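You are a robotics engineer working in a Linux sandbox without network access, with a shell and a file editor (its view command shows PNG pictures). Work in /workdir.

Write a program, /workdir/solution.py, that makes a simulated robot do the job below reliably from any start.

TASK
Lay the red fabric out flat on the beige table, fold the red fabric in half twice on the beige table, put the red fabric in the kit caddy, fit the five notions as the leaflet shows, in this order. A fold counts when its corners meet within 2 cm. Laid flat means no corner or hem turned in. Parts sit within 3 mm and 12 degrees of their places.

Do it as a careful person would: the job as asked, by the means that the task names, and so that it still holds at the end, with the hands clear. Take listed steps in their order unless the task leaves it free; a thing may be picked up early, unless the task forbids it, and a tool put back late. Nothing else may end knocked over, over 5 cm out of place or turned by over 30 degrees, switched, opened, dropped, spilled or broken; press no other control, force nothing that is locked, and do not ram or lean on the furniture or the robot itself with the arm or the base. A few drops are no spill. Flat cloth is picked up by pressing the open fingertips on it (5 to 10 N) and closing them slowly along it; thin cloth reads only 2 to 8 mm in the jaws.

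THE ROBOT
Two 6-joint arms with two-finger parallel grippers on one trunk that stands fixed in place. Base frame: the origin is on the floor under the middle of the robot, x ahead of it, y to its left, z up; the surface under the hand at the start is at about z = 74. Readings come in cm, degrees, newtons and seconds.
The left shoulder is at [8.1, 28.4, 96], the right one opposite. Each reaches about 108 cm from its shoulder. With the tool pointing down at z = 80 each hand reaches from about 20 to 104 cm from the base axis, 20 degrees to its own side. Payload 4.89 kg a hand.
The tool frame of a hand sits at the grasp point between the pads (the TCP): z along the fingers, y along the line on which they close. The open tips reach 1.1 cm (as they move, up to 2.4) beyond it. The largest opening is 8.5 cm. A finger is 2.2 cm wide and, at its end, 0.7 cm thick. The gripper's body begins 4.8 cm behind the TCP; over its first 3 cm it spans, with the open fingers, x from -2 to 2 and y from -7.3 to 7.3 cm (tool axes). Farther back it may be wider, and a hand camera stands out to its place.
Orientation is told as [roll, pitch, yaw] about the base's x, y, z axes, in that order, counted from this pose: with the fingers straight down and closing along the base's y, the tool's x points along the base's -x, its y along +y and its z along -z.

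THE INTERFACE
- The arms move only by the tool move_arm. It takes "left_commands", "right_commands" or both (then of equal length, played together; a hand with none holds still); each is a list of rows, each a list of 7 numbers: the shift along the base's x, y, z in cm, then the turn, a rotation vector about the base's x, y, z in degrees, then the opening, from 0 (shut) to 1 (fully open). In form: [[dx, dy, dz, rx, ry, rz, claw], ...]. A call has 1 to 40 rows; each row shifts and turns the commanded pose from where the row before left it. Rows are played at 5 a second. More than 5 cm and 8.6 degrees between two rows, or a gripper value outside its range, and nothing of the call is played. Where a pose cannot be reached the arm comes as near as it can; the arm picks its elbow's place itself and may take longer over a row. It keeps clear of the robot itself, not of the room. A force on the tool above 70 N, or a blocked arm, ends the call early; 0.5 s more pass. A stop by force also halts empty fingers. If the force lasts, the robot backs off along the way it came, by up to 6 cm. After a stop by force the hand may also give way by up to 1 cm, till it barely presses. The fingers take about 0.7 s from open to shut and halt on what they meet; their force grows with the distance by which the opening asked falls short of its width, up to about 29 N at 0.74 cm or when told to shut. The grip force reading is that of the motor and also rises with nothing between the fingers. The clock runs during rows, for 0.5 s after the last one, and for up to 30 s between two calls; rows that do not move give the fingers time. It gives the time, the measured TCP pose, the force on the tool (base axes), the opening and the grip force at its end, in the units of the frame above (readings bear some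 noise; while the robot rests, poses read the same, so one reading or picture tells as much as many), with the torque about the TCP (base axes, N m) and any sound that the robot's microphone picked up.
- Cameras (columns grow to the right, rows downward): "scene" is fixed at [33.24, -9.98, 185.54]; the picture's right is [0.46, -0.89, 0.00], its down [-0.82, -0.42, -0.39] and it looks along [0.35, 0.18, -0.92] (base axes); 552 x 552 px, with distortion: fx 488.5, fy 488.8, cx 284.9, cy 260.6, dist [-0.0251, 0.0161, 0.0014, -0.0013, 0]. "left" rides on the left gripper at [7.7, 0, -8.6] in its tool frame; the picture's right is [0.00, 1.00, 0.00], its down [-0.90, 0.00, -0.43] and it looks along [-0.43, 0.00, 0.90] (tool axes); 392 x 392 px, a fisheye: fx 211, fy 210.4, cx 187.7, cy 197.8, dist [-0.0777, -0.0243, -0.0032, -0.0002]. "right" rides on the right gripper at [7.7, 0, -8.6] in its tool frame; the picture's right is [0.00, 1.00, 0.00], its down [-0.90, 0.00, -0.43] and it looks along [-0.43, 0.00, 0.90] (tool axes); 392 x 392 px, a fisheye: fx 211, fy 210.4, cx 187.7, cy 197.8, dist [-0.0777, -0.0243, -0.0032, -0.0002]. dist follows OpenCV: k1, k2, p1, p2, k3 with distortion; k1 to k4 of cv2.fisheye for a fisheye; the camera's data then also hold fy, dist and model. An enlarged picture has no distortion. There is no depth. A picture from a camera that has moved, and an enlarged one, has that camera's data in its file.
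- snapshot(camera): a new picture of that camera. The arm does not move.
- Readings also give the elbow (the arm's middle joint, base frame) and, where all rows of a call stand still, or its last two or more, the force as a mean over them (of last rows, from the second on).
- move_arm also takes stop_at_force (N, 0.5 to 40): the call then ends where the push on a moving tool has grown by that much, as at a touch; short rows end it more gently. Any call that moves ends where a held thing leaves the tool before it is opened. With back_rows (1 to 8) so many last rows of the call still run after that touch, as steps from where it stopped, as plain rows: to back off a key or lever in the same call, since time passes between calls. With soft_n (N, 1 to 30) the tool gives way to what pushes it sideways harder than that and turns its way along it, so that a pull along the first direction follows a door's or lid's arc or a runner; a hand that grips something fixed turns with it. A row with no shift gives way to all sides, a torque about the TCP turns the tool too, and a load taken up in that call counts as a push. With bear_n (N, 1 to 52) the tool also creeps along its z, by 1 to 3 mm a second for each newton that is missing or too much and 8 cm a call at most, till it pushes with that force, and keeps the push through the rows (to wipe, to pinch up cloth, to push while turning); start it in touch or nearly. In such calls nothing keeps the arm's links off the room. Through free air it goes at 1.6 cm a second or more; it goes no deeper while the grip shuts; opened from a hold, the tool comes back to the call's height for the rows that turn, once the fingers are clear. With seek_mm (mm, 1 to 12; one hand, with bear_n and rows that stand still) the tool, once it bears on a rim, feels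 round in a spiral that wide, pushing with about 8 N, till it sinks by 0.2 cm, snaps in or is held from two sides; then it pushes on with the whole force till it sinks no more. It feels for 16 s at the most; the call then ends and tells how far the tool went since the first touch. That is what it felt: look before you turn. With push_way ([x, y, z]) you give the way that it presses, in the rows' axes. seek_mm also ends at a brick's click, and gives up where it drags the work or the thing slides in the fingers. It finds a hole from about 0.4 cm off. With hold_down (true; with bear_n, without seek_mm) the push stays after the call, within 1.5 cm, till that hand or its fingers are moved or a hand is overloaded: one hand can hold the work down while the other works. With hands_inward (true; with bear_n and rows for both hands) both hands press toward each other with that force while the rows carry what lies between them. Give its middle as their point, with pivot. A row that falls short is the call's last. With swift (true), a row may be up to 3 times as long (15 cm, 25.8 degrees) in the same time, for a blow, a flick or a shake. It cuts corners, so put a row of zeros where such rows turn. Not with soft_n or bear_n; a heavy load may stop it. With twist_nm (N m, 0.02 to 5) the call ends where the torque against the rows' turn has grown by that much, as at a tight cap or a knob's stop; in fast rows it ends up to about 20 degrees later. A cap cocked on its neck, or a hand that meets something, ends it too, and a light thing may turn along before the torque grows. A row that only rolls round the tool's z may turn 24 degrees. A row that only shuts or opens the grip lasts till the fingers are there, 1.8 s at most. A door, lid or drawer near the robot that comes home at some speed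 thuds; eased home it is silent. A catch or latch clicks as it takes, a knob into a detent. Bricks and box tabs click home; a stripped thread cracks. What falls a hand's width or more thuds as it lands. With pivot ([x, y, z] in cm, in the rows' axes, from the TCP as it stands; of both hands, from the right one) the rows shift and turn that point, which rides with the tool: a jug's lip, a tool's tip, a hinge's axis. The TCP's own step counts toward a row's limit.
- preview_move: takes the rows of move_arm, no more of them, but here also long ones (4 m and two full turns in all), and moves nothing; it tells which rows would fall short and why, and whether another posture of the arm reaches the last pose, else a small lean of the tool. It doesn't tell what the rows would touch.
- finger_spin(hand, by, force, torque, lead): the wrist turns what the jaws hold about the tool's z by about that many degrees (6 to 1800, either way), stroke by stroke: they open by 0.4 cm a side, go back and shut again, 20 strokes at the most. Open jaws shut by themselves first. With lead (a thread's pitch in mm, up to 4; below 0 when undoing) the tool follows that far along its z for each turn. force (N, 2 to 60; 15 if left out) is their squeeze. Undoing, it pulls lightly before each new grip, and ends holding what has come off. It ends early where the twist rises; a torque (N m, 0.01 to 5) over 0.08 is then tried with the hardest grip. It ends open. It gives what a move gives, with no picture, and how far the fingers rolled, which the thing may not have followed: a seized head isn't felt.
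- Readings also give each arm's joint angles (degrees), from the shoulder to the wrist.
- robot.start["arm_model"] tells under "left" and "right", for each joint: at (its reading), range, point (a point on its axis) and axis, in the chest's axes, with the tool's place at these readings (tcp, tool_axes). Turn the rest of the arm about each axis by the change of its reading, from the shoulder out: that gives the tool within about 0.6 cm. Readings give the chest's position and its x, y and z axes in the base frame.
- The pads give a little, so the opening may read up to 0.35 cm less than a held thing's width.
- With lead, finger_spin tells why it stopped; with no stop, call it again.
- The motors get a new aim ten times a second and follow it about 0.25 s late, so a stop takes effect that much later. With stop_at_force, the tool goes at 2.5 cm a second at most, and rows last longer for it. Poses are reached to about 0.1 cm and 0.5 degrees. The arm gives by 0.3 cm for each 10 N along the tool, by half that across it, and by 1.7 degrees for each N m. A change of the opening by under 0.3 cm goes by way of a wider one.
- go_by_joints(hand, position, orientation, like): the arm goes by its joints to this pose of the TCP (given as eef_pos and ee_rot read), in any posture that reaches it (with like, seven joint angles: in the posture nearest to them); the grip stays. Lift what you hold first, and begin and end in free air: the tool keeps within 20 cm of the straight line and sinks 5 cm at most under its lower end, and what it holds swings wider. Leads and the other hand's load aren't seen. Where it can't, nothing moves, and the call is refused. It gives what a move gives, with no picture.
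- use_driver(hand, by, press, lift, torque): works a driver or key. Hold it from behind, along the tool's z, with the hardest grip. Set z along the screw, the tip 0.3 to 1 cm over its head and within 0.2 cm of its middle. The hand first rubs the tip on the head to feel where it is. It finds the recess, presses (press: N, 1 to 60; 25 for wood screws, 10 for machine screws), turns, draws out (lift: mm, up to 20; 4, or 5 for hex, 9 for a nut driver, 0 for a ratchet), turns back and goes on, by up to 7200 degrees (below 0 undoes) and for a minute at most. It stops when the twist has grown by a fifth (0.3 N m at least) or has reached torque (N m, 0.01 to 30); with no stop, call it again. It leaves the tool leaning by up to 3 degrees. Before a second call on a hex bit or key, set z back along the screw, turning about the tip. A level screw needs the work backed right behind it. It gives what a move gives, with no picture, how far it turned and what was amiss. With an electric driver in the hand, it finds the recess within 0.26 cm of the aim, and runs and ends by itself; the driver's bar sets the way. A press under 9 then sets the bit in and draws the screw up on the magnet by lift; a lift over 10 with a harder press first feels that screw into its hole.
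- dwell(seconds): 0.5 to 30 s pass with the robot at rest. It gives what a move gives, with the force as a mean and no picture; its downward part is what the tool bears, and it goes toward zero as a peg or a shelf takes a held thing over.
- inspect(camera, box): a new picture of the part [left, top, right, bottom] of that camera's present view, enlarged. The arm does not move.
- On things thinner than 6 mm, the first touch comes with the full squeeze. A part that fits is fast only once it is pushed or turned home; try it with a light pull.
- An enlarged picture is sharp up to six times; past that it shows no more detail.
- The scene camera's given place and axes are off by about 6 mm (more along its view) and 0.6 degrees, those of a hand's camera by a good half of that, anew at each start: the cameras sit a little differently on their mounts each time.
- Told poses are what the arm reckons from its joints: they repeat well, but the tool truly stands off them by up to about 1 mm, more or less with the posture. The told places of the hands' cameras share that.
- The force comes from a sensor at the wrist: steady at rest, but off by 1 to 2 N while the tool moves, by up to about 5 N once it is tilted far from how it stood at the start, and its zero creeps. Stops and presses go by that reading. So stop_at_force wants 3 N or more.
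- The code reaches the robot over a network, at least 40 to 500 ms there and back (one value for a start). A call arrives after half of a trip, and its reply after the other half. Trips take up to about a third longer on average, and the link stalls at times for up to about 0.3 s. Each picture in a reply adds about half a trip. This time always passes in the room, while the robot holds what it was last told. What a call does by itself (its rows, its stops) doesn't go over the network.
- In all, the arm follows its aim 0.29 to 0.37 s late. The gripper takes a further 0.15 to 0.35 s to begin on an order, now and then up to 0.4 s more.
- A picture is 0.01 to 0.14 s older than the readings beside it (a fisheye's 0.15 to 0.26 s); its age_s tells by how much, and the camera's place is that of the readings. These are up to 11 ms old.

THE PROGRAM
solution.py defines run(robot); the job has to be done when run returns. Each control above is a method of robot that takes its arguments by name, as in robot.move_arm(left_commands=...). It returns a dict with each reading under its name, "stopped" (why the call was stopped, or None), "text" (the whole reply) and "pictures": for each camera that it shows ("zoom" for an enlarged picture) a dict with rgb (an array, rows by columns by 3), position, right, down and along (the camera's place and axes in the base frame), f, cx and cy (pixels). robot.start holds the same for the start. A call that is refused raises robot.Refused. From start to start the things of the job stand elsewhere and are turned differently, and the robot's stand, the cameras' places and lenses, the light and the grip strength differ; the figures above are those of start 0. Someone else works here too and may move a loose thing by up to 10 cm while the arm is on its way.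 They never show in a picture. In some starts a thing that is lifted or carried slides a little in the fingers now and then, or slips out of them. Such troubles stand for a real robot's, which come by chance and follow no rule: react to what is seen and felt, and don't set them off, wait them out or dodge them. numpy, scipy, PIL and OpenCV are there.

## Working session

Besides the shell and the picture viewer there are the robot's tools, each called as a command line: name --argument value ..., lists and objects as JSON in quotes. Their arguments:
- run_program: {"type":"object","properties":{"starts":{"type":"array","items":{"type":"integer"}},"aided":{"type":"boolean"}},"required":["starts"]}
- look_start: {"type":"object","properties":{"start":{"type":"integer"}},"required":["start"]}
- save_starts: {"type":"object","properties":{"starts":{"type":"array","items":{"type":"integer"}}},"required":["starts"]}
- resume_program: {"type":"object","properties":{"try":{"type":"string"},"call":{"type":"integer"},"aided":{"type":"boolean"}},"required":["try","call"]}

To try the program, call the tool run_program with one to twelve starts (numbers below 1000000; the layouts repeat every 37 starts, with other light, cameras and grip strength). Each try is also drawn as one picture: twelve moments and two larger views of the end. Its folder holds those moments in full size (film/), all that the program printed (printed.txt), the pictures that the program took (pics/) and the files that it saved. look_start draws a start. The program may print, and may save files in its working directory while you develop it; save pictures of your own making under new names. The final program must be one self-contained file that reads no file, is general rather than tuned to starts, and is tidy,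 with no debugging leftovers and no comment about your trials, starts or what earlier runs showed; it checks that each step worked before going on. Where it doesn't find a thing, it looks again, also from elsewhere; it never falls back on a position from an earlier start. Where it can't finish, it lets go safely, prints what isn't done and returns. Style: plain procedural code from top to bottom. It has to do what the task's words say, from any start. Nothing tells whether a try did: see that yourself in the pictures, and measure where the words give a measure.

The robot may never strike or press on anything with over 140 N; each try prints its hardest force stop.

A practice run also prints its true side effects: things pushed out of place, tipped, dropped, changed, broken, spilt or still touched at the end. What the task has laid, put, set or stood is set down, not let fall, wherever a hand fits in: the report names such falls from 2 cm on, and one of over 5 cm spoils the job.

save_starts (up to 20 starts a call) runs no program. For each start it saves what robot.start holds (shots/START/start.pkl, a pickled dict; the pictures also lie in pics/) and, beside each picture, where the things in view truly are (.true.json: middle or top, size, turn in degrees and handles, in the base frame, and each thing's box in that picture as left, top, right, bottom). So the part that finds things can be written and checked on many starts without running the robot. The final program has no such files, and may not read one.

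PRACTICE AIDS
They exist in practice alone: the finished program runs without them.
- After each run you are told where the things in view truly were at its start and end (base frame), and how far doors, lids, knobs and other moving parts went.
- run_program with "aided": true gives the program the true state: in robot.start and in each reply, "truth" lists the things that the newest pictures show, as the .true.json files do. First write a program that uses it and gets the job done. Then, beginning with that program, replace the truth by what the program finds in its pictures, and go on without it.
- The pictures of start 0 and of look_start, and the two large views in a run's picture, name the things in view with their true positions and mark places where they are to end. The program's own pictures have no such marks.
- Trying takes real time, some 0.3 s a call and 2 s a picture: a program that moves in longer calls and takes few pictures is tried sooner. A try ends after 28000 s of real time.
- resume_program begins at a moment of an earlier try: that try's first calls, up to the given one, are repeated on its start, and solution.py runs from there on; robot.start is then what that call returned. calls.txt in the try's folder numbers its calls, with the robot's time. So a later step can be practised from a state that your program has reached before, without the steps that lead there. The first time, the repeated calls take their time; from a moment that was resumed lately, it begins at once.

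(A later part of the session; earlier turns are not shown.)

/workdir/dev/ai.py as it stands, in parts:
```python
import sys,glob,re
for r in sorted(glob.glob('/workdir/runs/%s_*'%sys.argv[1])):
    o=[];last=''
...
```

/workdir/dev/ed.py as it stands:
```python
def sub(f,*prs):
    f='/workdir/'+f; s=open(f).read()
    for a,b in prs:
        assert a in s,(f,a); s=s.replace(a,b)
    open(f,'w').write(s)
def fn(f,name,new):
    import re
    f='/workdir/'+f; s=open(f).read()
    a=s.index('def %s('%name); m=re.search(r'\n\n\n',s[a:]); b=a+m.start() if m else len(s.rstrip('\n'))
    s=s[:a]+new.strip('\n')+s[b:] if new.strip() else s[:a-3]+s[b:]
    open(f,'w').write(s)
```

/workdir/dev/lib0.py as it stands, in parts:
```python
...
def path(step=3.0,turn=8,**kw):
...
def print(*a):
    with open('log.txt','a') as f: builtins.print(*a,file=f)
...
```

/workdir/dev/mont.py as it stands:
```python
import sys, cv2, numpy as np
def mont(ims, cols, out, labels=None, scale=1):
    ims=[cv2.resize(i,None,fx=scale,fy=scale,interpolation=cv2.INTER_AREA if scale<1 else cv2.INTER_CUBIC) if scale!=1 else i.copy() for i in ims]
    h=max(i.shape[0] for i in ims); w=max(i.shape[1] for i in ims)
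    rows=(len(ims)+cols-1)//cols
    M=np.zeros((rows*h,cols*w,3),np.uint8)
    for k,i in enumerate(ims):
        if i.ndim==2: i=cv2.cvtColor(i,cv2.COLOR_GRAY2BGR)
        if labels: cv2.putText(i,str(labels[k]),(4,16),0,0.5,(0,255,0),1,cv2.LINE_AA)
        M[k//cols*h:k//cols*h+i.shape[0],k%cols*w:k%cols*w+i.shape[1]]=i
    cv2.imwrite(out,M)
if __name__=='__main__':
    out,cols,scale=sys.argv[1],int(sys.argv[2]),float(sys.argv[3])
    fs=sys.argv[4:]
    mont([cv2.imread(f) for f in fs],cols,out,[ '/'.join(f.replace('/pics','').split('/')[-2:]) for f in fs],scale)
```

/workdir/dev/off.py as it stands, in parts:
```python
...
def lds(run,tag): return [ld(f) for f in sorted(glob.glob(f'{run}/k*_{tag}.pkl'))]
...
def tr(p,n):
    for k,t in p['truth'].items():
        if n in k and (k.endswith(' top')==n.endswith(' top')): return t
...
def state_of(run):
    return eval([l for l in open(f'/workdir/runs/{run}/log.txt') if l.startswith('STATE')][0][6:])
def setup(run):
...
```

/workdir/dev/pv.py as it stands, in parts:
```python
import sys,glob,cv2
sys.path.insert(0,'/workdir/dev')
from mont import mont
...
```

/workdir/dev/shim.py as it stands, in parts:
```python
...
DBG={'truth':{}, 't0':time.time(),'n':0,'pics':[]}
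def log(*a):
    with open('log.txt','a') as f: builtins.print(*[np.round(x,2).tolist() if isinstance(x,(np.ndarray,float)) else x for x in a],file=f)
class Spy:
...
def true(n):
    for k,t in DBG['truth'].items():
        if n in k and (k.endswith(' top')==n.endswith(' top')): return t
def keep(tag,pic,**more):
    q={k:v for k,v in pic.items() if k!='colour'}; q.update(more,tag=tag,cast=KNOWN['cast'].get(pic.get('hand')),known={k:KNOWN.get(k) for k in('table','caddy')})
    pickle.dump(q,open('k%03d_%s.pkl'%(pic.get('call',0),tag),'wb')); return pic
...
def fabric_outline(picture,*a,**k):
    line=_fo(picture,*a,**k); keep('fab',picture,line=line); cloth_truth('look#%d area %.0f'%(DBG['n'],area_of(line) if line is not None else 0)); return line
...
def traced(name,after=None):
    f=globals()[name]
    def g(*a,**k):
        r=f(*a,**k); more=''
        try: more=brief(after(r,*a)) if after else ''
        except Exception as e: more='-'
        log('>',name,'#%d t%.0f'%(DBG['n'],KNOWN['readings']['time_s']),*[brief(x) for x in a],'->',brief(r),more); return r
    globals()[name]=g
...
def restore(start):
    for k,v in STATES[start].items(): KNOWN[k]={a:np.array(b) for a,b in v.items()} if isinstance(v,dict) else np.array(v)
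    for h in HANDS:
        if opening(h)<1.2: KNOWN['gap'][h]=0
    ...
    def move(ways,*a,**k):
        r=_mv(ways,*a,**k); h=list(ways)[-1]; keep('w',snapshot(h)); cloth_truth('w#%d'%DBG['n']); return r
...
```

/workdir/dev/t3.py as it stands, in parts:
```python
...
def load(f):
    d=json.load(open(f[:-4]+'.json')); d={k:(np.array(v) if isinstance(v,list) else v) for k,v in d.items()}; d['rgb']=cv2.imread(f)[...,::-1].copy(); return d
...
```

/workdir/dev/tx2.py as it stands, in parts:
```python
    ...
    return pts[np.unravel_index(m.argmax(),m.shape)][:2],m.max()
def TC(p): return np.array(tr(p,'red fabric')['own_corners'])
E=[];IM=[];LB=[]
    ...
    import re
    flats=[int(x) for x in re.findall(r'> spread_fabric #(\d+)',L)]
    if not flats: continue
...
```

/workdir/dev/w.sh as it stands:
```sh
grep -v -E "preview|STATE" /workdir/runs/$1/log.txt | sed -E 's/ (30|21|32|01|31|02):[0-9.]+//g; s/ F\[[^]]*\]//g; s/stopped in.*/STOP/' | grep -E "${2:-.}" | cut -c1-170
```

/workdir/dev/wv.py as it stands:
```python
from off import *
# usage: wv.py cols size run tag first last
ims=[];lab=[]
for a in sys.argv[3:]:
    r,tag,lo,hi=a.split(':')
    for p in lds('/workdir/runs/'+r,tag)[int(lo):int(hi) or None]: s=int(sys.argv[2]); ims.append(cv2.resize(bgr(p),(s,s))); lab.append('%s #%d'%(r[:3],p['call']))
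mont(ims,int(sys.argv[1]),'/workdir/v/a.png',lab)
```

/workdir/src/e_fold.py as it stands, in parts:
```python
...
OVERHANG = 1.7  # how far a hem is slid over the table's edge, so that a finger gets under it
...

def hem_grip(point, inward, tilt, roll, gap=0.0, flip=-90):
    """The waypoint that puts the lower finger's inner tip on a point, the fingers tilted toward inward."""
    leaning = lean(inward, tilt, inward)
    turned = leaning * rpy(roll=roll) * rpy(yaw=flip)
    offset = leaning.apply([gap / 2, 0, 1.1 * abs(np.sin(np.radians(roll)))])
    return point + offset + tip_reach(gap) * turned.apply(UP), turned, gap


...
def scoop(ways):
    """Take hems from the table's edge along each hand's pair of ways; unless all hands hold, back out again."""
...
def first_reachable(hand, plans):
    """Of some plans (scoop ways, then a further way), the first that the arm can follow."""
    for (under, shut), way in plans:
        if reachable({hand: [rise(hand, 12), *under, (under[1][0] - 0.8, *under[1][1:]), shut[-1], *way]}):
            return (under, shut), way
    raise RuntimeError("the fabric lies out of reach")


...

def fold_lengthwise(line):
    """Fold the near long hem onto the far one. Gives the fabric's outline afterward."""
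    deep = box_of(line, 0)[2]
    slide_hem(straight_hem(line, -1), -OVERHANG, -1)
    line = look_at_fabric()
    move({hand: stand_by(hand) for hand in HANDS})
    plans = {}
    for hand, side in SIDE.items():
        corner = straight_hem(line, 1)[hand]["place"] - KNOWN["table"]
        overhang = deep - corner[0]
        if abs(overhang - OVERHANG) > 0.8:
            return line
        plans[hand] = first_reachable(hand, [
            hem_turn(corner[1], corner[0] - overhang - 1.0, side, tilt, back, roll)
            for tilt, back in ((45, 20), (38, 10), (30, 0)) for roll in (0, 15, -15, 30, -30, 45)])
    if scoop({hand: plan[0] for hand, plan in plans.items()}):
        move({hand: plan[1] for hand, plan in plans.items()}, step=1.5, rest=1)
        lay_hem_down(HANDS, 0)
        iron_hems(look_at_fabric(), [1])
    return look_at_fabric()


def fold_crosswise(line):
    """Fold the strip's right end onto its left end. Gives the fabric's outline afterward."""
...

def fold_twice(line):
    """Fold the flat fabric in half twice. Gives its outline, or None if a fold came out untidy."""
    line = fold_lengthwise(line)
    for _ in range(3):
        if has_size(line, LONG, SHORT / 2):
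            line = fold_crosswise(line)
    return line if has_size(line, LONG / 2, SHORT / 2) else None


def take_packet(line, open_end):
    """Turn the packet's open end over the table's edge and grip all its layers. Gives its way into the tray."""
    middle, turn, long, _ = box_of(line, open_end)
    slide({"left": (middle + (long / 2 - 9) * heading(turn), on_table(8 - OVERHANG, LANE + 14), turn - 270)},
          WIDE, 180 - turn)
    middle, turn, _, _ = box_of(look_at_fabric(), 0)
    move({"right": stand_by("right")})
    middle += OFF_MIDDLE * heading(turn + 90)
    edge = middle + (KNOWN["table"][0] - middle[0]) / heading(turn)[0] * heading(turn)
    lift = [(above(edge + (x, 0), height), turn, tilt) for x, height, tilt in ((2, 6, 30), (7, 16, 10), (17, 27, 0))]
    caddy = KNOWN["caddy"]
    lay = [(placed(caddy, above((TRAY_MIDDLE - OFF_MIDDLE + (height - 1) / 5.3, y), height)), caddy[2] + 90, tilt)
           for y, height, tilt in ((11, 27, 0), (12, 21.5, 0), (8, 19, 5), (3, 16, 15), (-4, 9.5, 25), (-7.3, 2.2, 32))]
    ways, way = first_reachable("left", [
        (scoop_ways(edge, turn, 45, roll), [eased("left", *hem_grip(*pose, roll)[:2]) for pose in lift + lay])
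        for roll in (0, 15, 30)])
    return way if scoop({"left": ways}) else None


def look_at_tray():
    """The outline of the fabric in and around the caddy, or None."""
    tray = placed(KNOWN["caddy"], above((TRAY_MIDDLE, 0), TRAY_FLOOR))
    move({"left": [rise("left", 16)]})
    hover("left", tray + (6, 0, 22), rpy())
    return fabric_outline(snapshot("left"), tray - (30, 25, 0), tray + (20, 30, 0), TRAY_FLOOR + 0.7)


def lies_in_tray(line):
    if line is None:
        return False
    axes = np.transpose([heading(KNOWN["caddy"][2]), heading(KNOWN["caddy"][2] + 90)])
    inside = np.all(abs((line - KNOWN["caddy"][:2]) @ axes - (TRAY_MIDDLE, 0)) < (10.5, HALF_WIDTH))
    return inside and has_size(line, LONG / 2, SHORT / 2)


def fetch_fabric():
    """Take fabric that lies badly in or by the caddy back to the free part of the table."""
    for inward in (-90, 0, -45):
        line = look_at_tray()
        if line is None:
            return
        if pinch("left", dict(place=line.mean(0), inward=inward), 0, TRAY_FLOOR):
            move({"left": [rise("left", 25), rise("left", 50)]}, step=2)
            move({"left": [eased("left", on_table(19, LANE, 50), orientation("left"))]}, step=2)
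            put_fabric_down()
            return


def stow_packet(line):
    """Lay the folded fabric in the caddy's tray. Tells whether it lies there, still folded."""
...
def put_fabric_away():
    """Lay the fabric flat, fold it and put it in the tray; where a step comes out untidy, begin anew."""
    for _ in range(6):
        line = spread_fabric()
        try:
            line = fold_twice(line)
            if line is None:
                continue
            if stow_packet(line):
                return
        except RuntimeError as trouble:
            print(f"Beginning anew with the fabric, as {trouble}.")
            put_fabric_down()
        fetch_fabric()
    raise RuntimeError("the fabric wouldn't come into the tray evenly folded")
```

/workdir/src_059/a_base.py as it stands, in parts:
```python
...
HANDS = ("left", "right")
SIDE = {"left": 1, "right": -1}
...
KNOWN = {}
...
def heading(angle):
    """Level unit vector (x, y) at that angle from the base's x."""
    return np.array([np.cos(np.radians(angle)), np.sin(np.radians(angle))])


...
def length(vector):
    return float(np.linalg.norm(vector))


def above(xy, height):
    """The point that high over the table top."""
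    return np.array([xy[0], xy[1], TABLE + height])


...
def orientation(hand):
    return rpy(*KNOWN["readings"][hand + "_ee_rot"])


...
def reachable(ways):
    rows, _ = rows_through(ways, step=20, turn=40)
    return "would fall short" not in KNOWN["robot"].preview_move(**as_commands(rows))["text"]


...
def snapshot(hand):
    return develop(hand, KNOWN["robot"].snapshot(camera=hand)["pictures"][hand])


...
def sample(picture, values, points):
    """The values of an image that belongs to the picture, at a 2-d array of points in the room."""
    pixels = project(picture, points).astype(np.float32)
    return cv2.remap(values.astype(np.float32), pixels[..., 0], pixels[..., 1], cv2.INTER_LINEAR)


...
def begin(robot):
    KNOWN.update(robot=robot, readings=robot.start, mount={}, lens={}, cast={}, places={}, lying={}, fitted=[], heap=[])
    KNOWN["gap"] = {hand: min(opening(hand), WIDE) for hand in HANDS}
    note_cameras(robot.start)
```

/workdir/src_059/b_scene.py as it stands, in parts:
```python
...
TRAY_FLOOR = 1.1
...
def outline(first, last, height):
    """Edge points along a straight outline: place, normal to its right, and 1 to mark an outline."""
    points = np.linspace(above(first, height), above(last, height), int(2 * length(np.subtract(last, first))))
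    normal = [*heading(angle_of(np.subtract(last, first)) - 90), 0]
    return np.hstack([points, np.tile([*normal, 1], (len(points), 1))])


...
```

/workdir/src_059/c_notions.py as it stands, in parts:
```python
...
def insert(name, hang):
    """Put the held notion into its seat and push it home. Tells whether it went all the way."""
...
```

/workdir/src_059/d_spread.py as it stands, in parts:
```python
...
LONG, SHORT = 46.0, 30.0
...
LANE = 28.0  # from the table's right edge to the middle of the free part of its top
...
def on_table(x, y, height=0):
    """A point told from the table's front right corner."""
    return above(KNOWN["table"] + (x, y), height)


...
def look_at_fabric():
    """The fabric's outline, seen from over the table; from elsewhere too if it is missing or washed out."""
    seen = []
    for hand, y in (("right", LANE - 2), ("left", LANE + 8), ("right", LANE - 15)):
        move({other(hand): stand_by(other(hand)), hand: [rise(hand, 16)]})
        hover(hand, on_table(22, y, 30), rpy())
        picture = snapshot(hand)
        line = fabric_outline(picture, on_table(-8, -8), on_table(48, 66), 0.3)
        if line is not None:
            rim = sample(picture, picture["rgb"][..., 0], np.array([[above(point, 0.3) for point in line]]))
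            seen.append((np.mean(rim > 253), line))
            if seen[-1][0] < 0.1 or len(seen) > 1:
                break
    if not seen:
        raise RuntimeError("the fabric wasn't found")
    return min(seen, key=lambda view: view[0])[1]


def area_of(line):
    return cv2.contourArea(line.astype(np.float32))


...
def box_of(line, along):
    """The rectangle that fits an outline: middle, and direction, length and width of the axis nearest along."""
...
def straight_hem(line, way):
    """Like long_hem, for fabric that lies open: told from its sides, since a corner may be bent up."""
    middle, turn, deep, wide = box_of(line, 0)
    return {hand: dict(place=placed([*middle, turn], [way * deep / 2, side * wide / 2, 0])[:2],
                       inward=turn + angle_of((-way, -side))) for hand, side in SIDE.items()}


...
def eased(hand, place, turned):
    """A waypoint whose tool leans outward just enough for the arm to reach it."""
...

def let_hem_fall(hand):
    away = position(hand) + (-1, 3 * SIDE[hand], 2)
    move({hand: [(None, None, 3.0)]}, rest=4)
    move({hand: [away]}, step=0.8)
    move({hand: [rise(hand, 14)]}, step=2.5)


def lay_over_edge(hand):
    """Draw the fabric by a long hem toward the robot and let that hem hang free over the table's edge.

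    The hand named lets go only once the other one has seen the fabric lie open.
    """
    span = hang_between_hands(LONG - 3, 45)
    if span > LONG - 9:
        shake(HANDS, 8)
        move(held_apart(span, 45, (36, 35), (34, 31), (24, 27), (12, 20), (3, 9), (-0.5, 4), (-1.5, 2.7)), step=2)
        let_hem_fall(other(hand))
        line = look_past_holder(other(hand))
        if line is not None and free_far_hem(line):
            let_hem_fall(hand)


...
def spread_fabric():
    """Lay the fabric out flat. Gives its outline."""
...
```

```bash
cd /workdir && cat > dev/ty.py <<'E'
from off import *
import re
def print_at(picture, corner, near, far, height):
    long, short = sorted((heading(corner["inward"] + turn) for turn in (-45, 45)), key=lambda way: abs(way[0]))
    steps = np.arange(near, far-.01, 0.1)
    points = above(corner["place"], height) + steps[:, None, None] * [*long, 0] + steps[:, None] * [*short, 0]
    red, green, _ = cv2.split(sample(picture, picture["rgb"], points))
    return cv2.GaussianBlur(green / (red + 5), (0, 0), 1.5), points
def track(picture,corner,ref,height):
    im,pts=print_at(picture,corner,-4,9.5,height); m=cv2.matchTemplate(im[5:,5:],ref,cv2.TM_CCOEFF_NORMED)
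    i,j=np.unravel_index(m.argmax(),m.shape)
    tip=cv2.matchTemplate(im[i+3:i+29,j+3:j+29],ref[1:21,1:21],cv2.TM_CCOEFF_NORMED).max()
    return pts[i,j][:2],m.max(),tip
def TC(p): return np.array(tr(p,'red fabric')['own_corners'])
def mx(C): return max(np.linalg.norm(a-b) for a in C for b in C)
def chord(line,p,way):
    d=line-p; near=abs(d@[-way[1],way[0]])<1; v=d[near]@way; return np.median(v[v>v.mean()]),np.median(v[v<v.mean()])
A=[];B=[]
for run in sorted(sum([glob.glob('/workdir/runs/%s_*'%a) for a in sys.argv[1:]],[])):
    P=[p for p in sorted(lds(run,'fab'),key=lambda p:p['call']) if p['line'] is not None]; L=open(run+'/log.txt').read()
    flats=[int(x) for x in re.findall(r'> spread_fabric #(\d+)',L)]
    if not flats: continue
    KNOWN['table']=np.array(P[-1]['known']['table'])
    F=[p for p in P if p['call']<=flats[-1]][-1]; ref={}; idx={}; off={}
    for way in (1,-1):
        for h,c in straight_hem(F['line'],way).items():
            ref[way,h]=print_at(F,c,0.5,5.5,0.2)[0]; idx[way,h]=np.linalg.norm(TC(F)[:,:2]-c['place'],axis=1).argmin()
    P=[p for p in P if p['call']>flats[-1]]; s=run[-11:].replace('_start',':')
    strip=[p for p in P if 600<area_of(p['line'])<800 and p['line'][:,1].min()>KNOWN['table'][1]+2]; pk=[p for p in P if area_of(p['line'])<420 and p['line'][:,0].min()>KNOWN['table'][0]+5]
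    pre=[p for p in P if 600<area_of(p['line'])<800][-1]
    tb=[p for p in pk if p['line'][:,1].mean()<KNOWN['table'][1]+55]; ty=[p for p in pk if p['line'][:,1].mean()>KNOWN['table'][1]+55]
    p=strip[-1]; turn=box_of(p['line'],0)[1]; X,Y=heading(turn),heading(turn+90)
    for h in HANDS:
        c=straight_hem(p['line'],1)[h]; q,sc,tip=track(p,c,ref[-1,h],0.4); C=TC(p); e=(C[idx[-1,h]]-C[idx[1,h]])[:2]
        hi,lo=chord(p['line'],q-3*SIDE[h]*Y,X); sy=(q-c['place'])@Y*SIDE[h]
        s+=' |e %4.1f %4.1f t %4.1f hi %4.1f s %4.1f %.2f %.2f'%(e@X,e@Y*SIDE[h],-lo,hi,sy,sc,tip); A.append([e@X,e@Y*SIDE[h],-lo,hi,sy,sc,tip])
    s+=' |mv %4.1f %4.1f'%tuple((TC(tb[-1])-TC(pre))[idx[1,'left'],:2])
    for p,way,h,z in [(tb[-1],1,'left',0.9),(ty[-1],-1,'right',1.9)]:
        turn=box_of(p['line'],0)[1]; X,Y=way*heading(turn),way*heading(turn+90); c=straight_hem(p['line'],way)[h]; q,sc,tip=track(p,c,ref[1,'right'],z); C=TC(p)
        hx,lx=chord(p['line'],q-3*Y,X); hy,ly=chord(p['line'],q-3*X,Y); ex,ey=np.ptp(C[:,:2]@X),np.ptp(C[:,:2]@Y); f=(C[idx[1,'right']]-C[idx[1,'left']])[:2]
        s+=' |%.1f (%.1f %.1f) W %4.1f L %4.1f %.2f %.2f'%(mx(C),ex,ey,hx-lx,hy-ly,sc,tip); B.append([mx(C),ex,ey,f@X,f@Y,hx,lx,hy,ly,sc,tip,way])
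    print(s)
A=np.array(A);B=np.array(B); pickle.dump((A,B),open('/tmp/ab.pkl','wb'))
g=A[:,1]>-1.15
for cols,t in (([2],0),([2,3],0),([4],1)):
    M=np.c_[A[g][:,cols],np.ones(g.sum())]; c=np.linalg.lstsq(M,A[g,t],rcond=None)[0]; print(cols,c,A[g,t].std(),(M@c-A[g,t]).std())
E
python dev/ty.py 045 055
```

```text
045:39 |e  0.2 -0.6 t 14.1 hi  0.9 s -0.4 0.97 0.98 |e -0.7 -0.6 t 13.9 hi  1.1 s -0.3 0.98 0.99 |mv  0.0  0.2 |0.7 (0.6 0.6) W 15.5 L 23.2 0.98 1.00 |1.0 (0.9 0.4) W 15.0 L 22.6 0.98 0.99
045:40 |e -0.5 -0.7 t 13.8 hi  1.2 s -0.4 0.97 0.99 |e -0.6 -0.4 t 13.8 hi  1.0 s -0.5 0.98 0.99 |mv  0.0  0.1 |1.2 (1.0 1.1) W 15.1 L 23.3 0.98 0.98 |1.5 (1.1 1.2) W 15.2 L 23.2 0.98 0.97
045:43 |e -0.2 -0.1 t 14.0 hi  0.9 s -0.2 0.98 0.98 |e -0.1 -0.7 t 14.2 hi  0.7 s -0.2 0.99 0.99 |mv  0.0  0.1 |0.6 (0.5 0.1) W 15.4 L 23.4 0.98 1.00 |0.6 (0.5 0.2) W 14.7 L 22.8 0.95 0.97
045:44 |e  0.1 -0.1 t 14.4 hi  0.6 s -0.4 0.98 0.94 |e -0.3 -0.2 t 14.2 hi  0.8 s  0.1 0.92 0.94 |mv -0.1  0.2 |1.0 (0.5 0.7) W 15.3 L 23.0 0.92 0.86 |1.4 (0.7 1.2) W 14.8 L 22.7 0.93 0.85
045:45 |e -1.2  0.4 t 13.5 hi  1.7 s -0.6 0.97 0.98 |e -0.4 -1.0 t 14.2 hi  1.0 s -0.9 0.96 0.96 |mv  0.0  0.0 |1.4 (1.3 0.4) W 15.1 L 23.5 0.99 0.88 |1.5 (1.4 0.6) W 15.1 L 23.1 0.97 0.65
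045:47 |e -0.2 -0.9 t 14.1 hi  0.8 s -0.5 0.98 0.93 |e -0.2 -0.2 t 13.7 hi  1.1 s -0.2 0.98 0.99 |mv  0.2 -0.1 |1.1 (0.8 0.9) W 15.0 L 22.9 0.96 0.97 |0.8 (0.5 0.8) W 14.9 L 22.5 0.96 0.97
045:51 |e -0.6 -0.4 t 13.9 hi  1.2 s -0.3 0.98 0.98 |e -0.4 -0.7 t 14.1 hi  0.9 s -0.5 0.98 0.98 |mv  0.1  0.0 |1.4 (0.7 0.5) W 15.4 L 23.4 0.98 0.98 |1.4 (1.2 0.7) W 15.3 L 22.5 0.96 0.98
045:52 |e -0.8 -0.5 t 14.0 hi  1.1 s -0.2 0.97 0.91 |e -0.6 -0.1 t 14.0 hi  1.1 s -0.2 0.98 0.99 |mv  0.0 -0.1 |3.6 (1.4 3.4) W 15.6 L 23.8 0.87 0.70 |3.3 (0.9 3.2) W 15.5 L 23.4 0.95 0.89
045:54 |e -0.4 -1.0 t 13.9 hi  1.0 s -0.7 0.95 0.94 |e -1.1 -0.5 t 13.5 hi  1.3 s -0.3 0.94 0.94 |mv  0.0 -0.2 |2.1 (1.7 0.8) W 15.5 L 23.2 0.97 0.99 |2.2 (1.7 1.3) W 15.0 L 22.9 0.97 0.99
045:55 |e -0.7 -0.3 t 13.3 hi  1.4 s -0.2 0.98 0.99 |e -0.8 -0.7 t 13.7 hi  1.1 s -0.4 0.97 0.97 |mv -0.1  0.1 |2.1 (1.3 0.7) W 15.3 L 23.5 0.98 0.99 |2.0 (1.0 0.7) W 14.3 L 22.7 0.97 0.99
045:56 |e -0.7  0.4 t 13.9 hi  0.9 s -0.1 0.97 0.99 |e -2.1 -3.7 t 14.4 hi  0.1 s -0.8 0.75 -0.05 |mv  0.0  0.0 |4.0 (3.0 3.1) W 15.1 L 23.1 0.98 0.99 |4.5 (2.9 3.7) W 15.3 L 22.8 0.98 0.98
055:74 |e -0.5 -0.4 t 13.9 hi  0.9 s -0.2 0.99 0.99 |e  0.1 -0.3 t 14.1 hi  0.5 s -0.4 0.98 0.97 |mv  0.1  0.0 |0.7 (0.6 0.4) W 15.1 L 23.0 0.99 0.98 |1.1 (0.8 1.0) W 15.4 L 22.9 0.98 0.98
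055:76 |e  0.3 -0.4 t 14.4 hi  0.6 s -0.2 0.98 0.97 |e -0.2  0.0 t 14.4 hi  0.4 s -0.3 0.99 0.98 |mv -0.1 -0.2 |1.1 (0.4 0.7) W 15.5 L 22.9 0.99 0.99 |1.3 (0.5 0.7) W 15.4 L 23.4 0.99 0.99
055:77 |e -1.0 -0.0 t 13.6 hi  1.0 s -0.1 0.99 0.99 |e  0.5 -0.7 t 14.4 hi  0.2 s -0.4 0.96 0.98 |mv  0.1  0.0 |1.1 (1.1 0.3) W 14.9 L 22.9 0.99 0.94 |0.9 (0.8 0.4) W 15.3 L 23.0 0.99 0.96
055:78 |e  0.3 -0.3 t 14.4 hi  0.6 s -0.4 0.98 0.98 |e  0.2 -0.4 t 14.4 hi  0.4 s -0.2 0.98 0.95 |mv  0.3 -0.1 |0.9 (0.5 0.8) W 15.2 L 23.2 0.99 0.99 |0.9 (0.5 0.8) W 15.1 L 22.8 0.97 0.98
055:79 |e -0.4 -0.4 t 13.5 hi  1.1 s -0.3 0.98 1.00 |e -0.8 -0.4 t 13.2 hi  1.5 s -0.3 0.98 0.98 |mv  0.0  0.0 |1.0 (0.9 0.5) W 14.9 L 22.8 0.99 0.97 |1.1 (1.0 0.7) W 14.9 L 22.6 0.98 0.97
055:82 |e  0.3 -0.5 t 14.1 hi  0.8 s -0.2 0.98 0.98 |e  0.4 -0.1 t 14.4 hi  0.4 s -0.3 0.98 0.99 |mv -0.3 -0.3 |1.2 (0.3 1.1) W 15.0 L 23.0 0.99 0.97 |1.2 (0.2 1.1) W 14.8 L 23.4 0.98 0.97
055:83 |e -0.6 -0.7 t 14.1 hi  1.1 s -0.4 0.94 0.97 |e  0.1 -0.1 t 14.4 hi  0.7 s -0.3 0.99 0.96 |mv  0.0 -0.1 |1.3 (0.7 1.3) W 15.4 L 23.5 0.91 0.96 |1.6 (1.1 1.5) W 15.2 L 23.4 0.96 0.96
055:85 |e  0.3 -0.0 t 14.4 hi  0.6 s -0.3 0.98 0.99 |e -0.1 -0.3 t 14.1 hi  1.0 s -0.2 0.98 0.97 |mv  0.0  0.0 |1.7 (0.5 1.6) W 15.8 L 23.4 0.98 0.98 |1.6 (0.7 1.5) W 15.1 L 23.1 0.98 0.98
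055:86 |e  0.0  0.0 t 14.1 hi  1.0 s -0.2 0.98 0.97 |e  0.1 -0.8 t 14.3 hi  0.9 s -0.5 0.97 0.98 |mv  0.0  0.1 |0.9 (0.4 0.7) W 15.4 L 23.3 0.99 0.99 |1.0 (0.2 0.9) W 15.3 L 22.9 0.98 0.98
055:87 |e -0.7 -0.0 t 14.0 hi  1.0 s -0.2 0.99 0.98 |e  0.2 -0.9 t 14.5 hi  0.4 s -0.5 0.98 0.98 |mv  0.0  0.0 |0.8 (0.7 0.1) W 15.4 L 23.4 0.99 1.00 |1.2 (1.0 0.7) W 14.5 L 22.4 0.98 0.99
055:89 |e -0.9 -0.3 t 13.6 hi  1.2 s -0.2 0.99 0.98 |e -0.9 -1.2 t 14.6 hi  0.4 s -0.4 0.99 0.97 |mv  0.0  0.1 |2.1 (1.7 1.2) W 15.1 L 23.4 0.99 0.97 |1.6 (0.6 1.2) W 15.3 L 22.5 0.97 0.96
055:90 |e -0.2 -0.1 t 13.8 hi  1.1 s -0.2 0.96 0.75 |e -1.1 -0.5 t 13.4 hi  1.6 s -0.2 0.96 0.97 |mv  0.0  0.1 |1.0 (0.9 0.4) W 15.3 L 23.2 0.99 0.99 |1.0 (0.9 0.4) W 15.6 L 22.7 0.98 0.99
[2] [  1.09 -15.58] 0.45035986698052544 0.2687561395006554
[2, 3] [ 0.35 -0.88 -4.38] 0.45035986698052544 0.23415454000610372
[4] [ 1.01 -0.06] 0.32894735139607945 0.2805402210287033
```

```bash
cd /workdir && cat > /tmp/q.py <<'E'
import pickle,numpy as np
np.set_printoptions(precision=2,suppress=True,linewidth=200)
A,B=pickle.load(open('/tmp/ab.pkl','rb'))
for way in (1,-1):
    b=B[(B[:,-1]==way)&(abs(B[:,4])<2)]
    print(np.c_[b[:,0],b[:,3],b[:,5],-b[:,6],b[:,4],b[:,7],-b[:,8]].round(1).T)
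    for cols,t in (([5],3),([5,6],3),([7],4),([8],4),([7,8],4)):
        M=np.c_[b[:,cols],np.ones(len(b))]; c=np.linalg.lstsq(M,b[:,t],rcond=None)[0]; print(cols,c,b[:,t].std().round(2),(M@c-b[:,t]).std().round(2))
E
python /tmp/q.py; for s in 3 4; do python dev/tx.py $s | grep -o "s[0-9-]\.[0-9]*" | tr -d s | tr '\n' ' ' | fold -w 180; echo; done
```

```text
[[ 0.7  1.2  0.6  1.   1.4  1.1  1.4  2.1  2.1  4.   0.7  1.1  1.1  0.9  1.   1.2  1.3  1.7  0.9  0.8  2.1  1. ]
 [ 0.5 -0.3 -0.1 -0.  -0.2 -0.2 -0.3  0.7 -0.6 -1.  -0.3  0.3 -0.6  0.1 -0.1  0.  -0.2  0.5 -0.3 -0.1 -0.5 -0. ]
 [ 0.4  0.8  0.4  0.4  0.8  0.2  0.6  0.3  0.8  1.   0.4  0.3  0.5  0.2  0.4  0.2  0.1  0.4  0.5  0.4  0.3  0.6]
 [15.1 14.3 14.9 14.8 14.3 14.9 14.8 15.2 14.5 14.1 14.7 15.2 14.4 15.  14.5 14.7 15.3 15.4 14.9 15.  14.8 14.7]
 [-0.3  0.2  0.1 -0.7  0.2 -0.7 -0.1 -0.8 -0.6  0.4 -0.4 -0.3 -0.2 -0.6 -0.5  0.  -0.9 -1.2 -0.5  0.1 -0.8  0.1]
 [ 0.8  0.8  0.9  0.9  0.6  0.9  0.8  1.6  1.2  0.7  0.8  1.   0.6  1.1  0.7  1.   1.7  1.9  1.3  0.7  1.1  0.9]
 [22.4 22.5 22.5 22.1 22.9 22.  22.6 21.6 22.3 22.4 22.2 21.9 22.3 22.1 22.1 22.  21.8 21.5 22.  22.7 22.3 22.3]]
[5] [-0.9   0.29] 0.38 0.32
[5, 6] [  0.13  -0.9  -13.53] 0.38 0.26
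[7] [-0.93  0.6 ] 0.42 0.28
[8] [ -0.96 -21.67] 0.42 0.27
[7, 8] [ -0.49  -0.57 -12.53] 0.42 0.25
[[ 1.   1.5  0.6  1.4  1.5  0.8  1.4  2.2  2.   4.5  1.1  1.3  0.9  0.9  1.1  1.2  1.6  1.6  1.   1.2  1.6  1. ]
 [ 0.7  0.   0.3  0.7 -0.1  0.2 -0.2  1.1 -0.1 -0.7  0.2  0.5 -0.2  0.3  0.3  0.2  0.7  0.7 -0.1  0.4  0.1  0.1]
 [ 0.2  0.6  0.2  0.4  0.7  0.1  0.5  0.2  0.4  0.7  0.4  0.2  0.4  0.1  0.3  0.1 -0.2  0.3  0.4  0.1  0.1  0.5]
 [14.8 14.6 14.5 14.4 14.4 14.8 14.9 14.8 13.8 14.6 15.  15.2 14.9 15.  14.6 14.7 15.4 14.8 14.9 14.3 15.1 15.2]
 [-0.4  0.2 -0.2 -1.2 -0.1 -0.8 -0.7 -1.3 -0.7 -0.5 -1.  -0.4 -0.4 -0.8 -0.7 -0.1 -1.4 -1.1 -0.6 -0.7 -1.2 -0.4]
 [ 0.7  0.6  0.5  1.1  0.4  0.6  0.7  1.5  0.6  0.8  1.1  1.   0.6  1.   0.8  1.   1.6  1.6  1.   0.6  0.8  0.7]
 [22.  22.6 22.3 21.6 22.7 21.9 21.9 21.4 22.1 22.  21.8 22.3 22.4 21.8 21.8 22.4 21.8 21.5 21.9 21.8 21.7 21.9]]
[5] [-1.16  0.57] 0.39 0.31
[5, 6] [-1.22  0.09  1.95] 0.39 0.31
[7] [-0.85  0.08] 0.42 0.31
[8] [ -1.13 -25.42] 0.42 0.19
[7, 8] [ -0.26  -0.97 -21.7 ] 0.42 0.18
0.98 0.98 0.99 0.98 0.98 0.98 0.98 0.97 0.98 0.97 0.99 0.96 0.97 0.89 0.79 0.81 0.98 0.92 0.98 0.95 0.90 0.99 0.96 0.97 0.99 0.97 0.96 0.96 0.84 0.98 0.77 0.91 0.92 0.95 0.99 0.98 
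0.99 0.96 0.99 0.98 0.99 0.60 0.98 0.98 0.99 0.92 0.98 0.97 0.96 0.97 0.98 0.98 0.99 0.96 0.98 0.98 0.98 0.92 0.99 0.95 0.99 0.96 0.97 0.97 0.98 0.97 0.97 0.95 0.96 0.99 0.83 0.93 
0.98 0.93 0.98 0.98 0.97 0.96 0.99 0.97 0.99 0.96 0.99 0.98 0.98 0.93 0.98 0.95 0.93 0.94 0.99 0.98 
0.98 0.96 0.98 0.98 0.98 0.96 0.98 0.98 0.98 0.97 0.98 0.95 0.98 0.92 0.84 0.86 0.97 0.90 0.99 0.97 0.95 0.98 0.97 0.97 0.98 0.93 0.98 0.97 0.89 0.98 0.85 0.94 0.96 0.95 0.97 0.97 
0.98 0.96 0.99 0.97 0.98 0.41 0.99 0.99 0.99 0.94 0.99 0.98 0.97 0.98 0.99 0.98 0.99 0.95 0.99 0.99 0.98 0.93 0.99 0.96 0.99 0.97 0.99 0.98 0.98 0.97 0.98 0.97 0.97 0.99 0.79 0.91 
0.98 0.93 0.98 0.98 0.98 0.95 0.99 0.98 0.99 0.95 0.99 0.98 0.98 0.97 0.98 0.94 0.97 0.96 0.99 0.99 
```

```bash
cd /workdir && for f in runs/045_* runs/055_*; do echo -n "${f:5:3}:${f:14} "; grep "^> has_size" $f/log.txt | sed -E 's/.*-> (T|F)[a-z]* \[\[([0-9.]+), ([0-9.]+)\].*/\2,\3/' | uniq | tr '\n' ' '; echo; done; grep "^> has_size\|^TRUE look" runs/062_start114/log.txt | cut -c1-200 | head
```

```text
045:39 46.84,15.37 23.44,16.08 23.13,15.75 23.06,15.74 
045:40 47.22,15.5 23.89,15.88 23.79,16.07 23.77,16.04 
045:43 46.69,15.18 23.7,15.7 23.73,16.15 23.64,16.29 
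045:44 46.59,15.47 23.34,15.81 23.91,16.12 23.84,16.1 
045:45 46.28,30.05 47.7,15.59 24.08,16.25 23.71,15.96 23.73,15.98 
045:47 46.8,15.14 23.07,15.44 23.37,15.78 23.4,15.8 
045:49 
045:51 47.34,15.52 23.88,16.0 24.39,16.31 24.31,16.32 
045:52 47.6,15.54 23.92,16.08 23.94,16.08 24.0,16.15 
045:54 46.79,15.33 23.61,15.87 23.51,15.92 23.59,15.99 
045:55 47.0,15.3 23.73,15.9 23.53,16.0 23.47,16.07 
045:56 45.97,28.6 47.18,15.39 23.51,15.88 23.65,16.07 23.73,16.1 
055:74 46.81,15.36 23.38,15.61 23.56,16.0 23.62,16.1 
055:76 46.0,15.2 23.13,15.7 23.68,15.94 23.67,15.89 
055:77 45.63,28.91 45.86,29.48 46.05,29.39 45.94,29.33 46.65,15.11 23.43,15.53 23.53,15.89 23.47,15.86 
055:78 46.52,15.21 23.4,15.6 23.11,15.8 23.08,15.78 
055:79 46.95,15.09 23.07,15.65 23.35,16.02 23.34,15.99 
055:82 46.4,15.02 23.27,15.69 23.62,15.94 23.61,15.91 
055:83 47.08,16.53 46.99,15.48 23.77,15.86 23.4,15.9 
055:85 47.2,15.44 23.59,16.11 23.55,16.04 23.61,16.03 
055:86 46.61,15.45 23.45,16.09 23.66,16.23 23.63,16.2 
055:87 47.3,15.49 23.71,16.11 24.19,16.34 24.1,16.33 
055:89 47.4,15.28 23.67,15.6 23.53,16.01 23.5,16.08 
055:90 46.18,30.15 46.87,15.26 23.87,15.78 23.68,16.38 23.57,16.33 
TRUE look#49 area 1341 [[75.9, -44.6, 74.1], [75.7, 0.9, 74.1], [46.0, 0.5, 74.4], [46.6, -44.6, 74.6]] 30:29.3 21:29.7 32:45.1 01:45.5 31:54.0 02:54.1 1.0 74.6
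TRUE look#53 area 1328 [[75.9, -44.6, 74.1], [75.7, 0.9, 74.1], [46.0, 0.5, 74.4], [46.6, -44.6, 74.6]] 30:29.3 21:29.7 32:45.1 01:45.5 31:54.0 02:54.1 1.0 74.6
TRUE look#73 area 1317 [[70.7, -44.5, 74.1], [71.1, 0.8, 74.1], [41.2, 0.7, 73.7], [41.4, -44.2, 73.5]] 30:29.3 21:29.9 32:44.9 01:45.3 31:53.9 02:54.0 0.98 74.5
TRUE look#112 area 683 [[69.9, -45.0, 74.1], [70.9, 0.4, 74.1], [70.9, 0.6, 74.4], [71.6, -43.5, 74.1]] 30:2.3 21:0.4 32:44.1 01:45.4 31:43.9 02:45.6 0.51 75.5
TRUE look#136 area 692 [[70.2, -45.2, 74.1], [70.9, 0.4, 74.1], [70.8, 0.7, 74.3], [72.8, -44.1, 74.1]] 30:2.8 21:0.4 32:44.8 01:45.6 31:44.5 02:45.9 0.51 75.5
```

```bash
cd /workdir && cp -r src src_065 && cat > /tmp/e.py <<'E'
import sys; sys.path.insert(0,'/workdir/dev')
from ed import *
sub('src/d_spread.py',
("seen.append((np.mean(rim > 253), line))","seen.append((np.mean(rim > 253), picture, line))"),
("    return min(seen, key=lambda view: view[0])[1]\n","    _, KNOWN[\"view\"], line = min(seen, key=lambda view: view[0])\n    return line\n"),
("""    The hand named lets go only once the other one has seen the fabric lie open.
""","""    The hand named lets go only once the other one has seen the fabric lie open; else it draws it back onto the table.
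"""),
("""            let_hem_fall(hand)

""","""            let_hem_fall(hand)
        else:
            move({hand: [eased(hand, on_table(15, LANE + 14 * SIDE[hand], 7), orientation(hand))]}, step=1.5)

"""))
sub('src/e_fold.py',
('''def hem_grip(''','''def print_at(picture, corner, near, far, height):
    """The fabric's print in the square from near to far inside a corner, its rows along the long hem; its points."""
    long, short = sorted((heading(corner["inward"] + turn) for turn in (-45, 45)), key=lambda way: abs(way[0]))
    steps = np.arange(near, far, 0.1)
    points = above(corner["place"], height) + steps[:, None, None] * [*long, 0] + steps[:, None] * [*short, 0]
    red, green, _ = cv2.split(sample(picture, picture["rgb"], points))
    return cv2.GaussianBlur(green / (red + 5), (0, 0), 1.5), points


def note_prints(line):
    """Remember the print at each corner of the flat fabric: by it, a corner is found on top of other layers."""
    KNOWN["prints"] = {(way, hand): print_at(KNOWN["view"], corner, 0.5, 5.5, 0.2)[0]
                       for way in (1, -1) for hand, corner in straight_hem(line, way).items()}


def corner_offset(picture, which, expected, height):
    """How far one of the fabric's own corners lies from where it is expected; None if it isn't there whole."""
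    shown, points = print_at(picture, expected, -4, 9.5, height)
    likeness = cv2.matchTemplate(shown[5:, 5:], KNOWN["prints"][which], cv2.TM_CCOEFF_NORMED)
    best = np.unravel_index(likeness.argmax(), likeness.shape)
    return points[best][:2] - expected["place"] if likeness[best] > 0.88 else None


def hem_grip('''),
('''def fold_lengthwise(line):''','''def aimed_anew(hand, arc, corner):
    """The rest of an arc, corrected for how far the closing jaws have dragged the fabric and its far corner."""
    drag = corner_offset(snapshot(hand), (1, hand), corner, 0.2)
    if drag is None:
        return arc
    shifts = np.linspace(0, 1.5 * drag[0], len(arc) + 1)[1:]
    aimed = [(place + (shift, 0, 0), *rest) for shift, (place, *rest) in zip(shifts, arc)]
    return aimed if reachable({hand: aimed}) else arc


def fold_lengthwise(line):'''),
('''    plans = {}
    for hand, side in SIDE.items():
        corner = straight_hem(line, 1)[hand]["place"] - KNOWN["table"]
''','''    far_hem, ways, arcs = straight_hem(line, 1), {}, {}
    for hand, side in SIDE.items():
        corner = far_hem[hand]["place"] - KNOWN["table"]
'''),
("        plans[hand] = first_reachable(hand, [","        ways[hand], arcs[hand] = first_reachable(hand, ["),
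('''    if scoop({hand: plan[0] for hand, plan in plans.items()}):
        move({hand: plan[1] for hand, plan in plans.items()}, step=1.5, rest=1)
''','''    if scoop(ways):
        move({hand: arcs[hand][:6] for hand in HANDS}, step=1.5, rest=2)
        move({hand: aimed_anew(hand, arcs[hand][6:], far_hem[hand]) for hand in HANDS}, step=1.5, rest=1)
'''),
("on_table(8 - OVERHANG, LANE + 14)","on_table(8.5 - OVERHANG, LANE + 14)"),
('''    return fabric_outline(snapshot("left"), tray - (30''','''    KNOWN["view"] = snapshot("left")
    return fabric_outline(KNOWN["view"], tray - (30'''),
)
fn('src/e_fold.py','has_size','''
def has_size(line, folds):
    """Whether the fabric covers the rectangle that so many folds leave, and hardly more."""
    turn, size = box_of(line, 90)[1], (LONG / folds, SHORT / 2)
    excess = np.ptp(line @ np.transpose([heading(turn), heading(turn + 90)]), axis=0) - size
    return -1.5 < excess[0] < 1.7 and -1.2 < excess[1] < 0.8 * folds and area_of(line) > 0.9 * np.prod(size)


def corners_meet(which, corner, height):
    """Whether the latest view shows one of the fabric's own corners on top, in that corner of the outline.

    Once the print has failed to show a corner several times, the outline alone has to do.
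    """
    offset = corner_offset(KNOWN["view"], which, corner, height)
    KNOWN["unseen"] += offset is None
    return KNOWN["unseen"] > 3 if offset is None else length(offset) < 1.7
''')
fn('src/e_fold.py','fold_twice','''
def fold_twice(line):
    """Fold the flat fabric in half twice. Gives its outline, or None if a fold came out untidy."""
    note_prints(line)
    line = fold_lengthwise(line)
    ends = straight_hem(line, 1)
    if not (has_size(line, 1) and all(corners_meet((-1, hand), ends[hand], 0.4) for hand in HANDS)):
        return None
    for _ in range(3):
        if has_size(line, 1):
            line = fold_crosswise(line)
    return line if has_size(line, 2) and corners_meet((1, "right"), straight_hem(line, 1)["left"], 0.9) else None
''')
sub('src/e_fold.py',("inside and has_size(line, LONG / 2, SHORT / 2)","inside and has_size(line, 2)"),
('''        line = look_at_tray()
    return lies_in_tray(line)
''','''        line = look_at_tray()
    return lies_in_tray(line) and corners_meet((1, "right"), straight_hem(line, -1)["right"], TRAY_FLOOR + 0.8)
'''),("for _ in range(6):\n        line = spread_fabric()","for _ in range(8):\n        line = spread_fabric()"))
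sub('src/a_base.py',("""    KNOWN.update(robot=robot, readings=robot.start, mount={}, lens={}, cast={}, places={}, lying={}, fitted=[], heap=[])
""","""    KNOWN.update(robot=robot, readings=robot.start, mount={}, lens={}, cast={})
    KNOWN.update(places={}, lying={}, fitted=[], heap=[], unseen=0)
"""))
E
python /tmp/e.py && cat >> dev/shim.py <<'E'
def _co(r,pic,which,exp,h):
    keep('co',pic,which=which,exp=exp); shown,_=print_at(pic,exp,-4,9.5,h); sc=cv2.matchTemplate(shown[5:,5:],KNOWN['prints'][which],cv2.TM_CCOEFF_NORMED).max()
    if not DBG['truth']: return [sc]
    return [sc,np.array(true('red fabric')['own_corners'])[DBG['idx'][which],:2]-exp['place']]
def _np(r,line):
    C=np.array(true('red fabric')['own_corners'])[:,:2]
    DBG['idx']={(w,h):np.linalg.norm(C-c['place'],axis=1).argmin() for w in (1,-1) for h,c in straight_hem(line,w).items()}
    return [C[i]-straight_hem(line,w)[h]['place'] for (w,h),i in DBG['idx'].items()]
traced('corner_offset',_co); traced('note_prints',_np)
E
cat > dev/e.py <<'E'
def experiment(robot):
    restore('062_start114'); line=look_at_fabric()
    line=fold_twice(line)
    if line is not None: stow_packet(line)
E
bash dev/b.sh; awk 'length>120' src/*.py
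```

```text
(no output)
```

resume_program --try "059_start114" --call 185 --aided true

```text
start 114: the program ran to its end; ended at 727 s after 136 calls; force stops 0; side effects: none; picture: runs/066_start114/film.png
truly, at the start (base frame, cm): red fabric middle [64.8, -15.5, 76.2], its own corners [[72.5, -21.1, 74.3], [65.8, -5.1, 74.6], [66.6, -17.4, 78.7], [63.1, -31.7, 74.1]], 21% lying open; beige table top [86.5, 22.0, 74.0], turned 90.0 degrees; kit caddy top [75.3, 25.0, 75.1], turned -90.0 degrees; fabric glue pen middle [50.3, 44.6, 75.0], turned -166.0 degrees; round tape measure middle [50.8, 30.8, 75.4], turned -90.0 degrees; brass thimble middle [52.3, 47.8, 75.1], turned 164.0 degrees; pincushion middle [50.8, 17.9, 76.3], turned -90.0 degrees; chalk liner middle [52.9, 0.9, 77.0], turned 167.0 degrees; black class mat middle [66.0, 25.0, 74.1], turned -90.0 degrees; kit caddy middle [71.2, 25.0, 76.0], turned -90.0 degrees
truly, at the end (base frame, cm): red fabric middle [75.5, 25.5, 75.5], its own corners [[68.9, 15.6, 76.5], [67.6, 14.8, 75.1], [67.8, 14.6, 75.2], [67.8, 15.6, 76.2]], 26% lying open; beige table top [86.5, 22.0, 74.0], turned 90.0 degrees; kit caddy top [75.3, 25.0, 75.1], turned -90.0 degrees; fabric glue pen middle [50.3, 44.6, 75.0], turned -166.0 degrees; round tape measure middle [50.8, 30.8, 75.4], turned -90.0 degrees; brass thimble middle [52.3, 47.8, 75.1], turned 164.0 degrees; pincushion middle [50.8, 17.9, 76.3], turned -90.0 degrees; chalk liner middle [57.3, 45.0, 77.0], turned 167.0 degrees; kit caddy middle [71.2, 25.0, 76.0], turned -90.0 degrees; black class mat middle [66.0, 25.0, 74.1], turned -90.0 degrees; leaflet middle [101.8, 3.2, 87.3], turned -79.0 degrees
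```

```bash
cd /workdir && bash dev/w.sh 066_start114 "^> (corner_off|note_pr|has_size|scoop|lies)|Trace|Error" | sed -E "s/\{'place[^}]*\}//"; grep "^> corner_off" runs/066_start114/log.txt | sed -E "s/\{'place[^}]*\}//"; bash dev/w.sh 066_start114 "TRUE"
```

```text
> note_prints #10 t446 .. -> None [[0.32, 0.17], [0.1, -0.21], [-0.47, 0.04], [-0.29, 0.06]]
> scoop #44 t494 {'left': ['..', '..'], 'right': ['..', '..']} -> True 
> corner_offset #46 t498 .. [1, 'left']  0.2 -> [-0.2, -0.1] [0.97, [0.02, -0.08]]
> corner_offset #48 t498 .. [1, 'right']  0.2 -> None [0.77, [-1.04, -0.32]]
> has_size #68 t553 .. 1 -> True [[46.41, 15.67], [91.55, 45.55, 14.55], 683.85]
> corner_offset #68 t553 .. [-1, 'left']  0.4 -> [-0.39, -0.21] [0.98, [0.41, -0.15]]
> corner_offset #68 t553 .. [-1, 'right']  0.4 -> [0.19, 0.51] [0.97, [0.78, 0.69]]
> has_size #68 t553 .. 1 -> True [[46.41, 15.67], [91.55, 45.55, 14.55], 683.85]
> scoop #81 t584 {'right': ['..', '..']} -> True 
> has_size #97 t626 .. 1 -> False [[23.6, 15.81], [89.44, 22.77, 14.91], 350.63]
> has_size #97 t626 .. 1 -> False [[23.6, 15.81], [89.44, 22.77, 14.91], 350.63]
> has_size #97 t626 .. 2 -> True [[23.6, 15.81], [89.44, 22.77, 14.91], 350.63]
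> corner_offset #97 t626 .. [1, 'right']  0.9 -> [-1.4, -0.49] [0.97, [-1.82, -0.17]]
> scoop #120 t683 {'left': ['..', '..']} -> True 
> has_size #129 t712 .. 2 -> True [[23.49, 15.88], [84.67, 22.69, 14.83], 345.91]
> lies_in_tray #129 t712 .. -> True 
> has_size #136 t726 .. 2 -> True [[23.51, 15.83], [84.48, 22.71, 14.84], 346.95]
> lies_in_tray #136 t726 .. -> True 
> corner_offset #136 t726 .. [1, 'right']  1.9 -> [1.59, 0.85] [0.97, [1.77, 0.66]]
> corner_offset #46 t498 .. [1, 'left']  0.2 -> [-0.2, -0.1] [0.97, [0.02, -0.08]]
> corner_offset #48 t498 .. [1, 'right']  0.2 -> None [0.77, [-1.04, -0.32]]
> corner_offset #68 t553 .. [-1, 'left']  0.4 -> [-0.39, -0.21] [0.98, [0.41, -0.15]]
> corner_offset #68 t553 .. [-1, 'right']  0.4 -> [0.19, 0.51] [0.97, [0.78, 0.69]]
> corner_offset #97 t626 .. [1, 'right']  0.9 -> [-1.4, -0.49] [0.97, [-1.82, -0.17]]
> corner_offset #136 t726 .. [1, 'right']  1.9 -> [1.59, 0.85] [0.97, [1.77, 0.66]]
TRUE look#6 area 1340 [[75.9, -44.6, 74.1], [75.7, 0.9, 74.1], [46.0, 0.5, 74.4], [46.6, -44.6, 74.6]] 1.0 74.6
TRUE look#10 area 1327 [[75.9, -44.6, 74.1], [75.7, 0.9, 74.1], [46.0, 0.5, 74.4], [46.6, -44.6, 74.6]] 1.0 74.6
TRUE look#21 area 1305 [[70.4, -44.8, 74.1], [71.0, 0.7, 74.1], [41.2, 0.6, 73.7], [41.3, -44.1, 73.0]] 0.97 74.5
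TRUE look#55 area 682 [[70.3, -44.9, 74.1], [70.8, 0.5, 74.1], [70.6, 0.6, 74.3], [71.0, -43.7, 74.1]] 0.5 75.6
TRUE look#68 area 684 [[70.4, -44.9, 74.1], [70.8, 0.5, 74.1], [70.5, 0.7, 74.2], [72.1, -44.0, 74.1]] 0.51 75.6
TRUE look#76 area 683 [[69.7, -51.5, 73.6], [71.0, -6.0, 74.1], [70.7, -5.8, 74.2], [71.5, -50.8, 74.0]] 0.51 75.5
TRUE look#89 area 350 [[69.1, -6.0, 75.6], [71.0, -6.0, 74.1], [70.6, -5.6, 74.1], [71.1, -6.3, 75.2]] 0.26 76.9
TRUE look#97 area 351 [[69.1, -5.9, 75.5], [71.0, -6.0, 74.1], [70.7, -5.7, 74.1], [71.1, -6.3, 75.1]] 0.26 76.8
TRUE look#115 area 363 [[41.4, -1.9, 75.3], [41.7, -0.1, 73.3], [41.2, -0.5, 73.7], [41.7, 0.0, 74.6]] 0.26 76.8
TRUE look#129 area 346 [[69.4, 16.3, 77.1], [67.8, 14.7, 75.1], [68.1, 14.5, 75.3], [67.9, 15.6, 76.4]] 0.26 77.7
TRUE look#136 area 347 [[68.9, 15.6, 76.5], [67.6, 14.8, 75.1], [67.8, 14.6, 75.2], [67.8, 15.6, 76.2]] 0.26 77.7
```

```bash
cd /workdir && python dev/wv.py 3 392 066_start114:co:0:0
```

```text
(no output)
```

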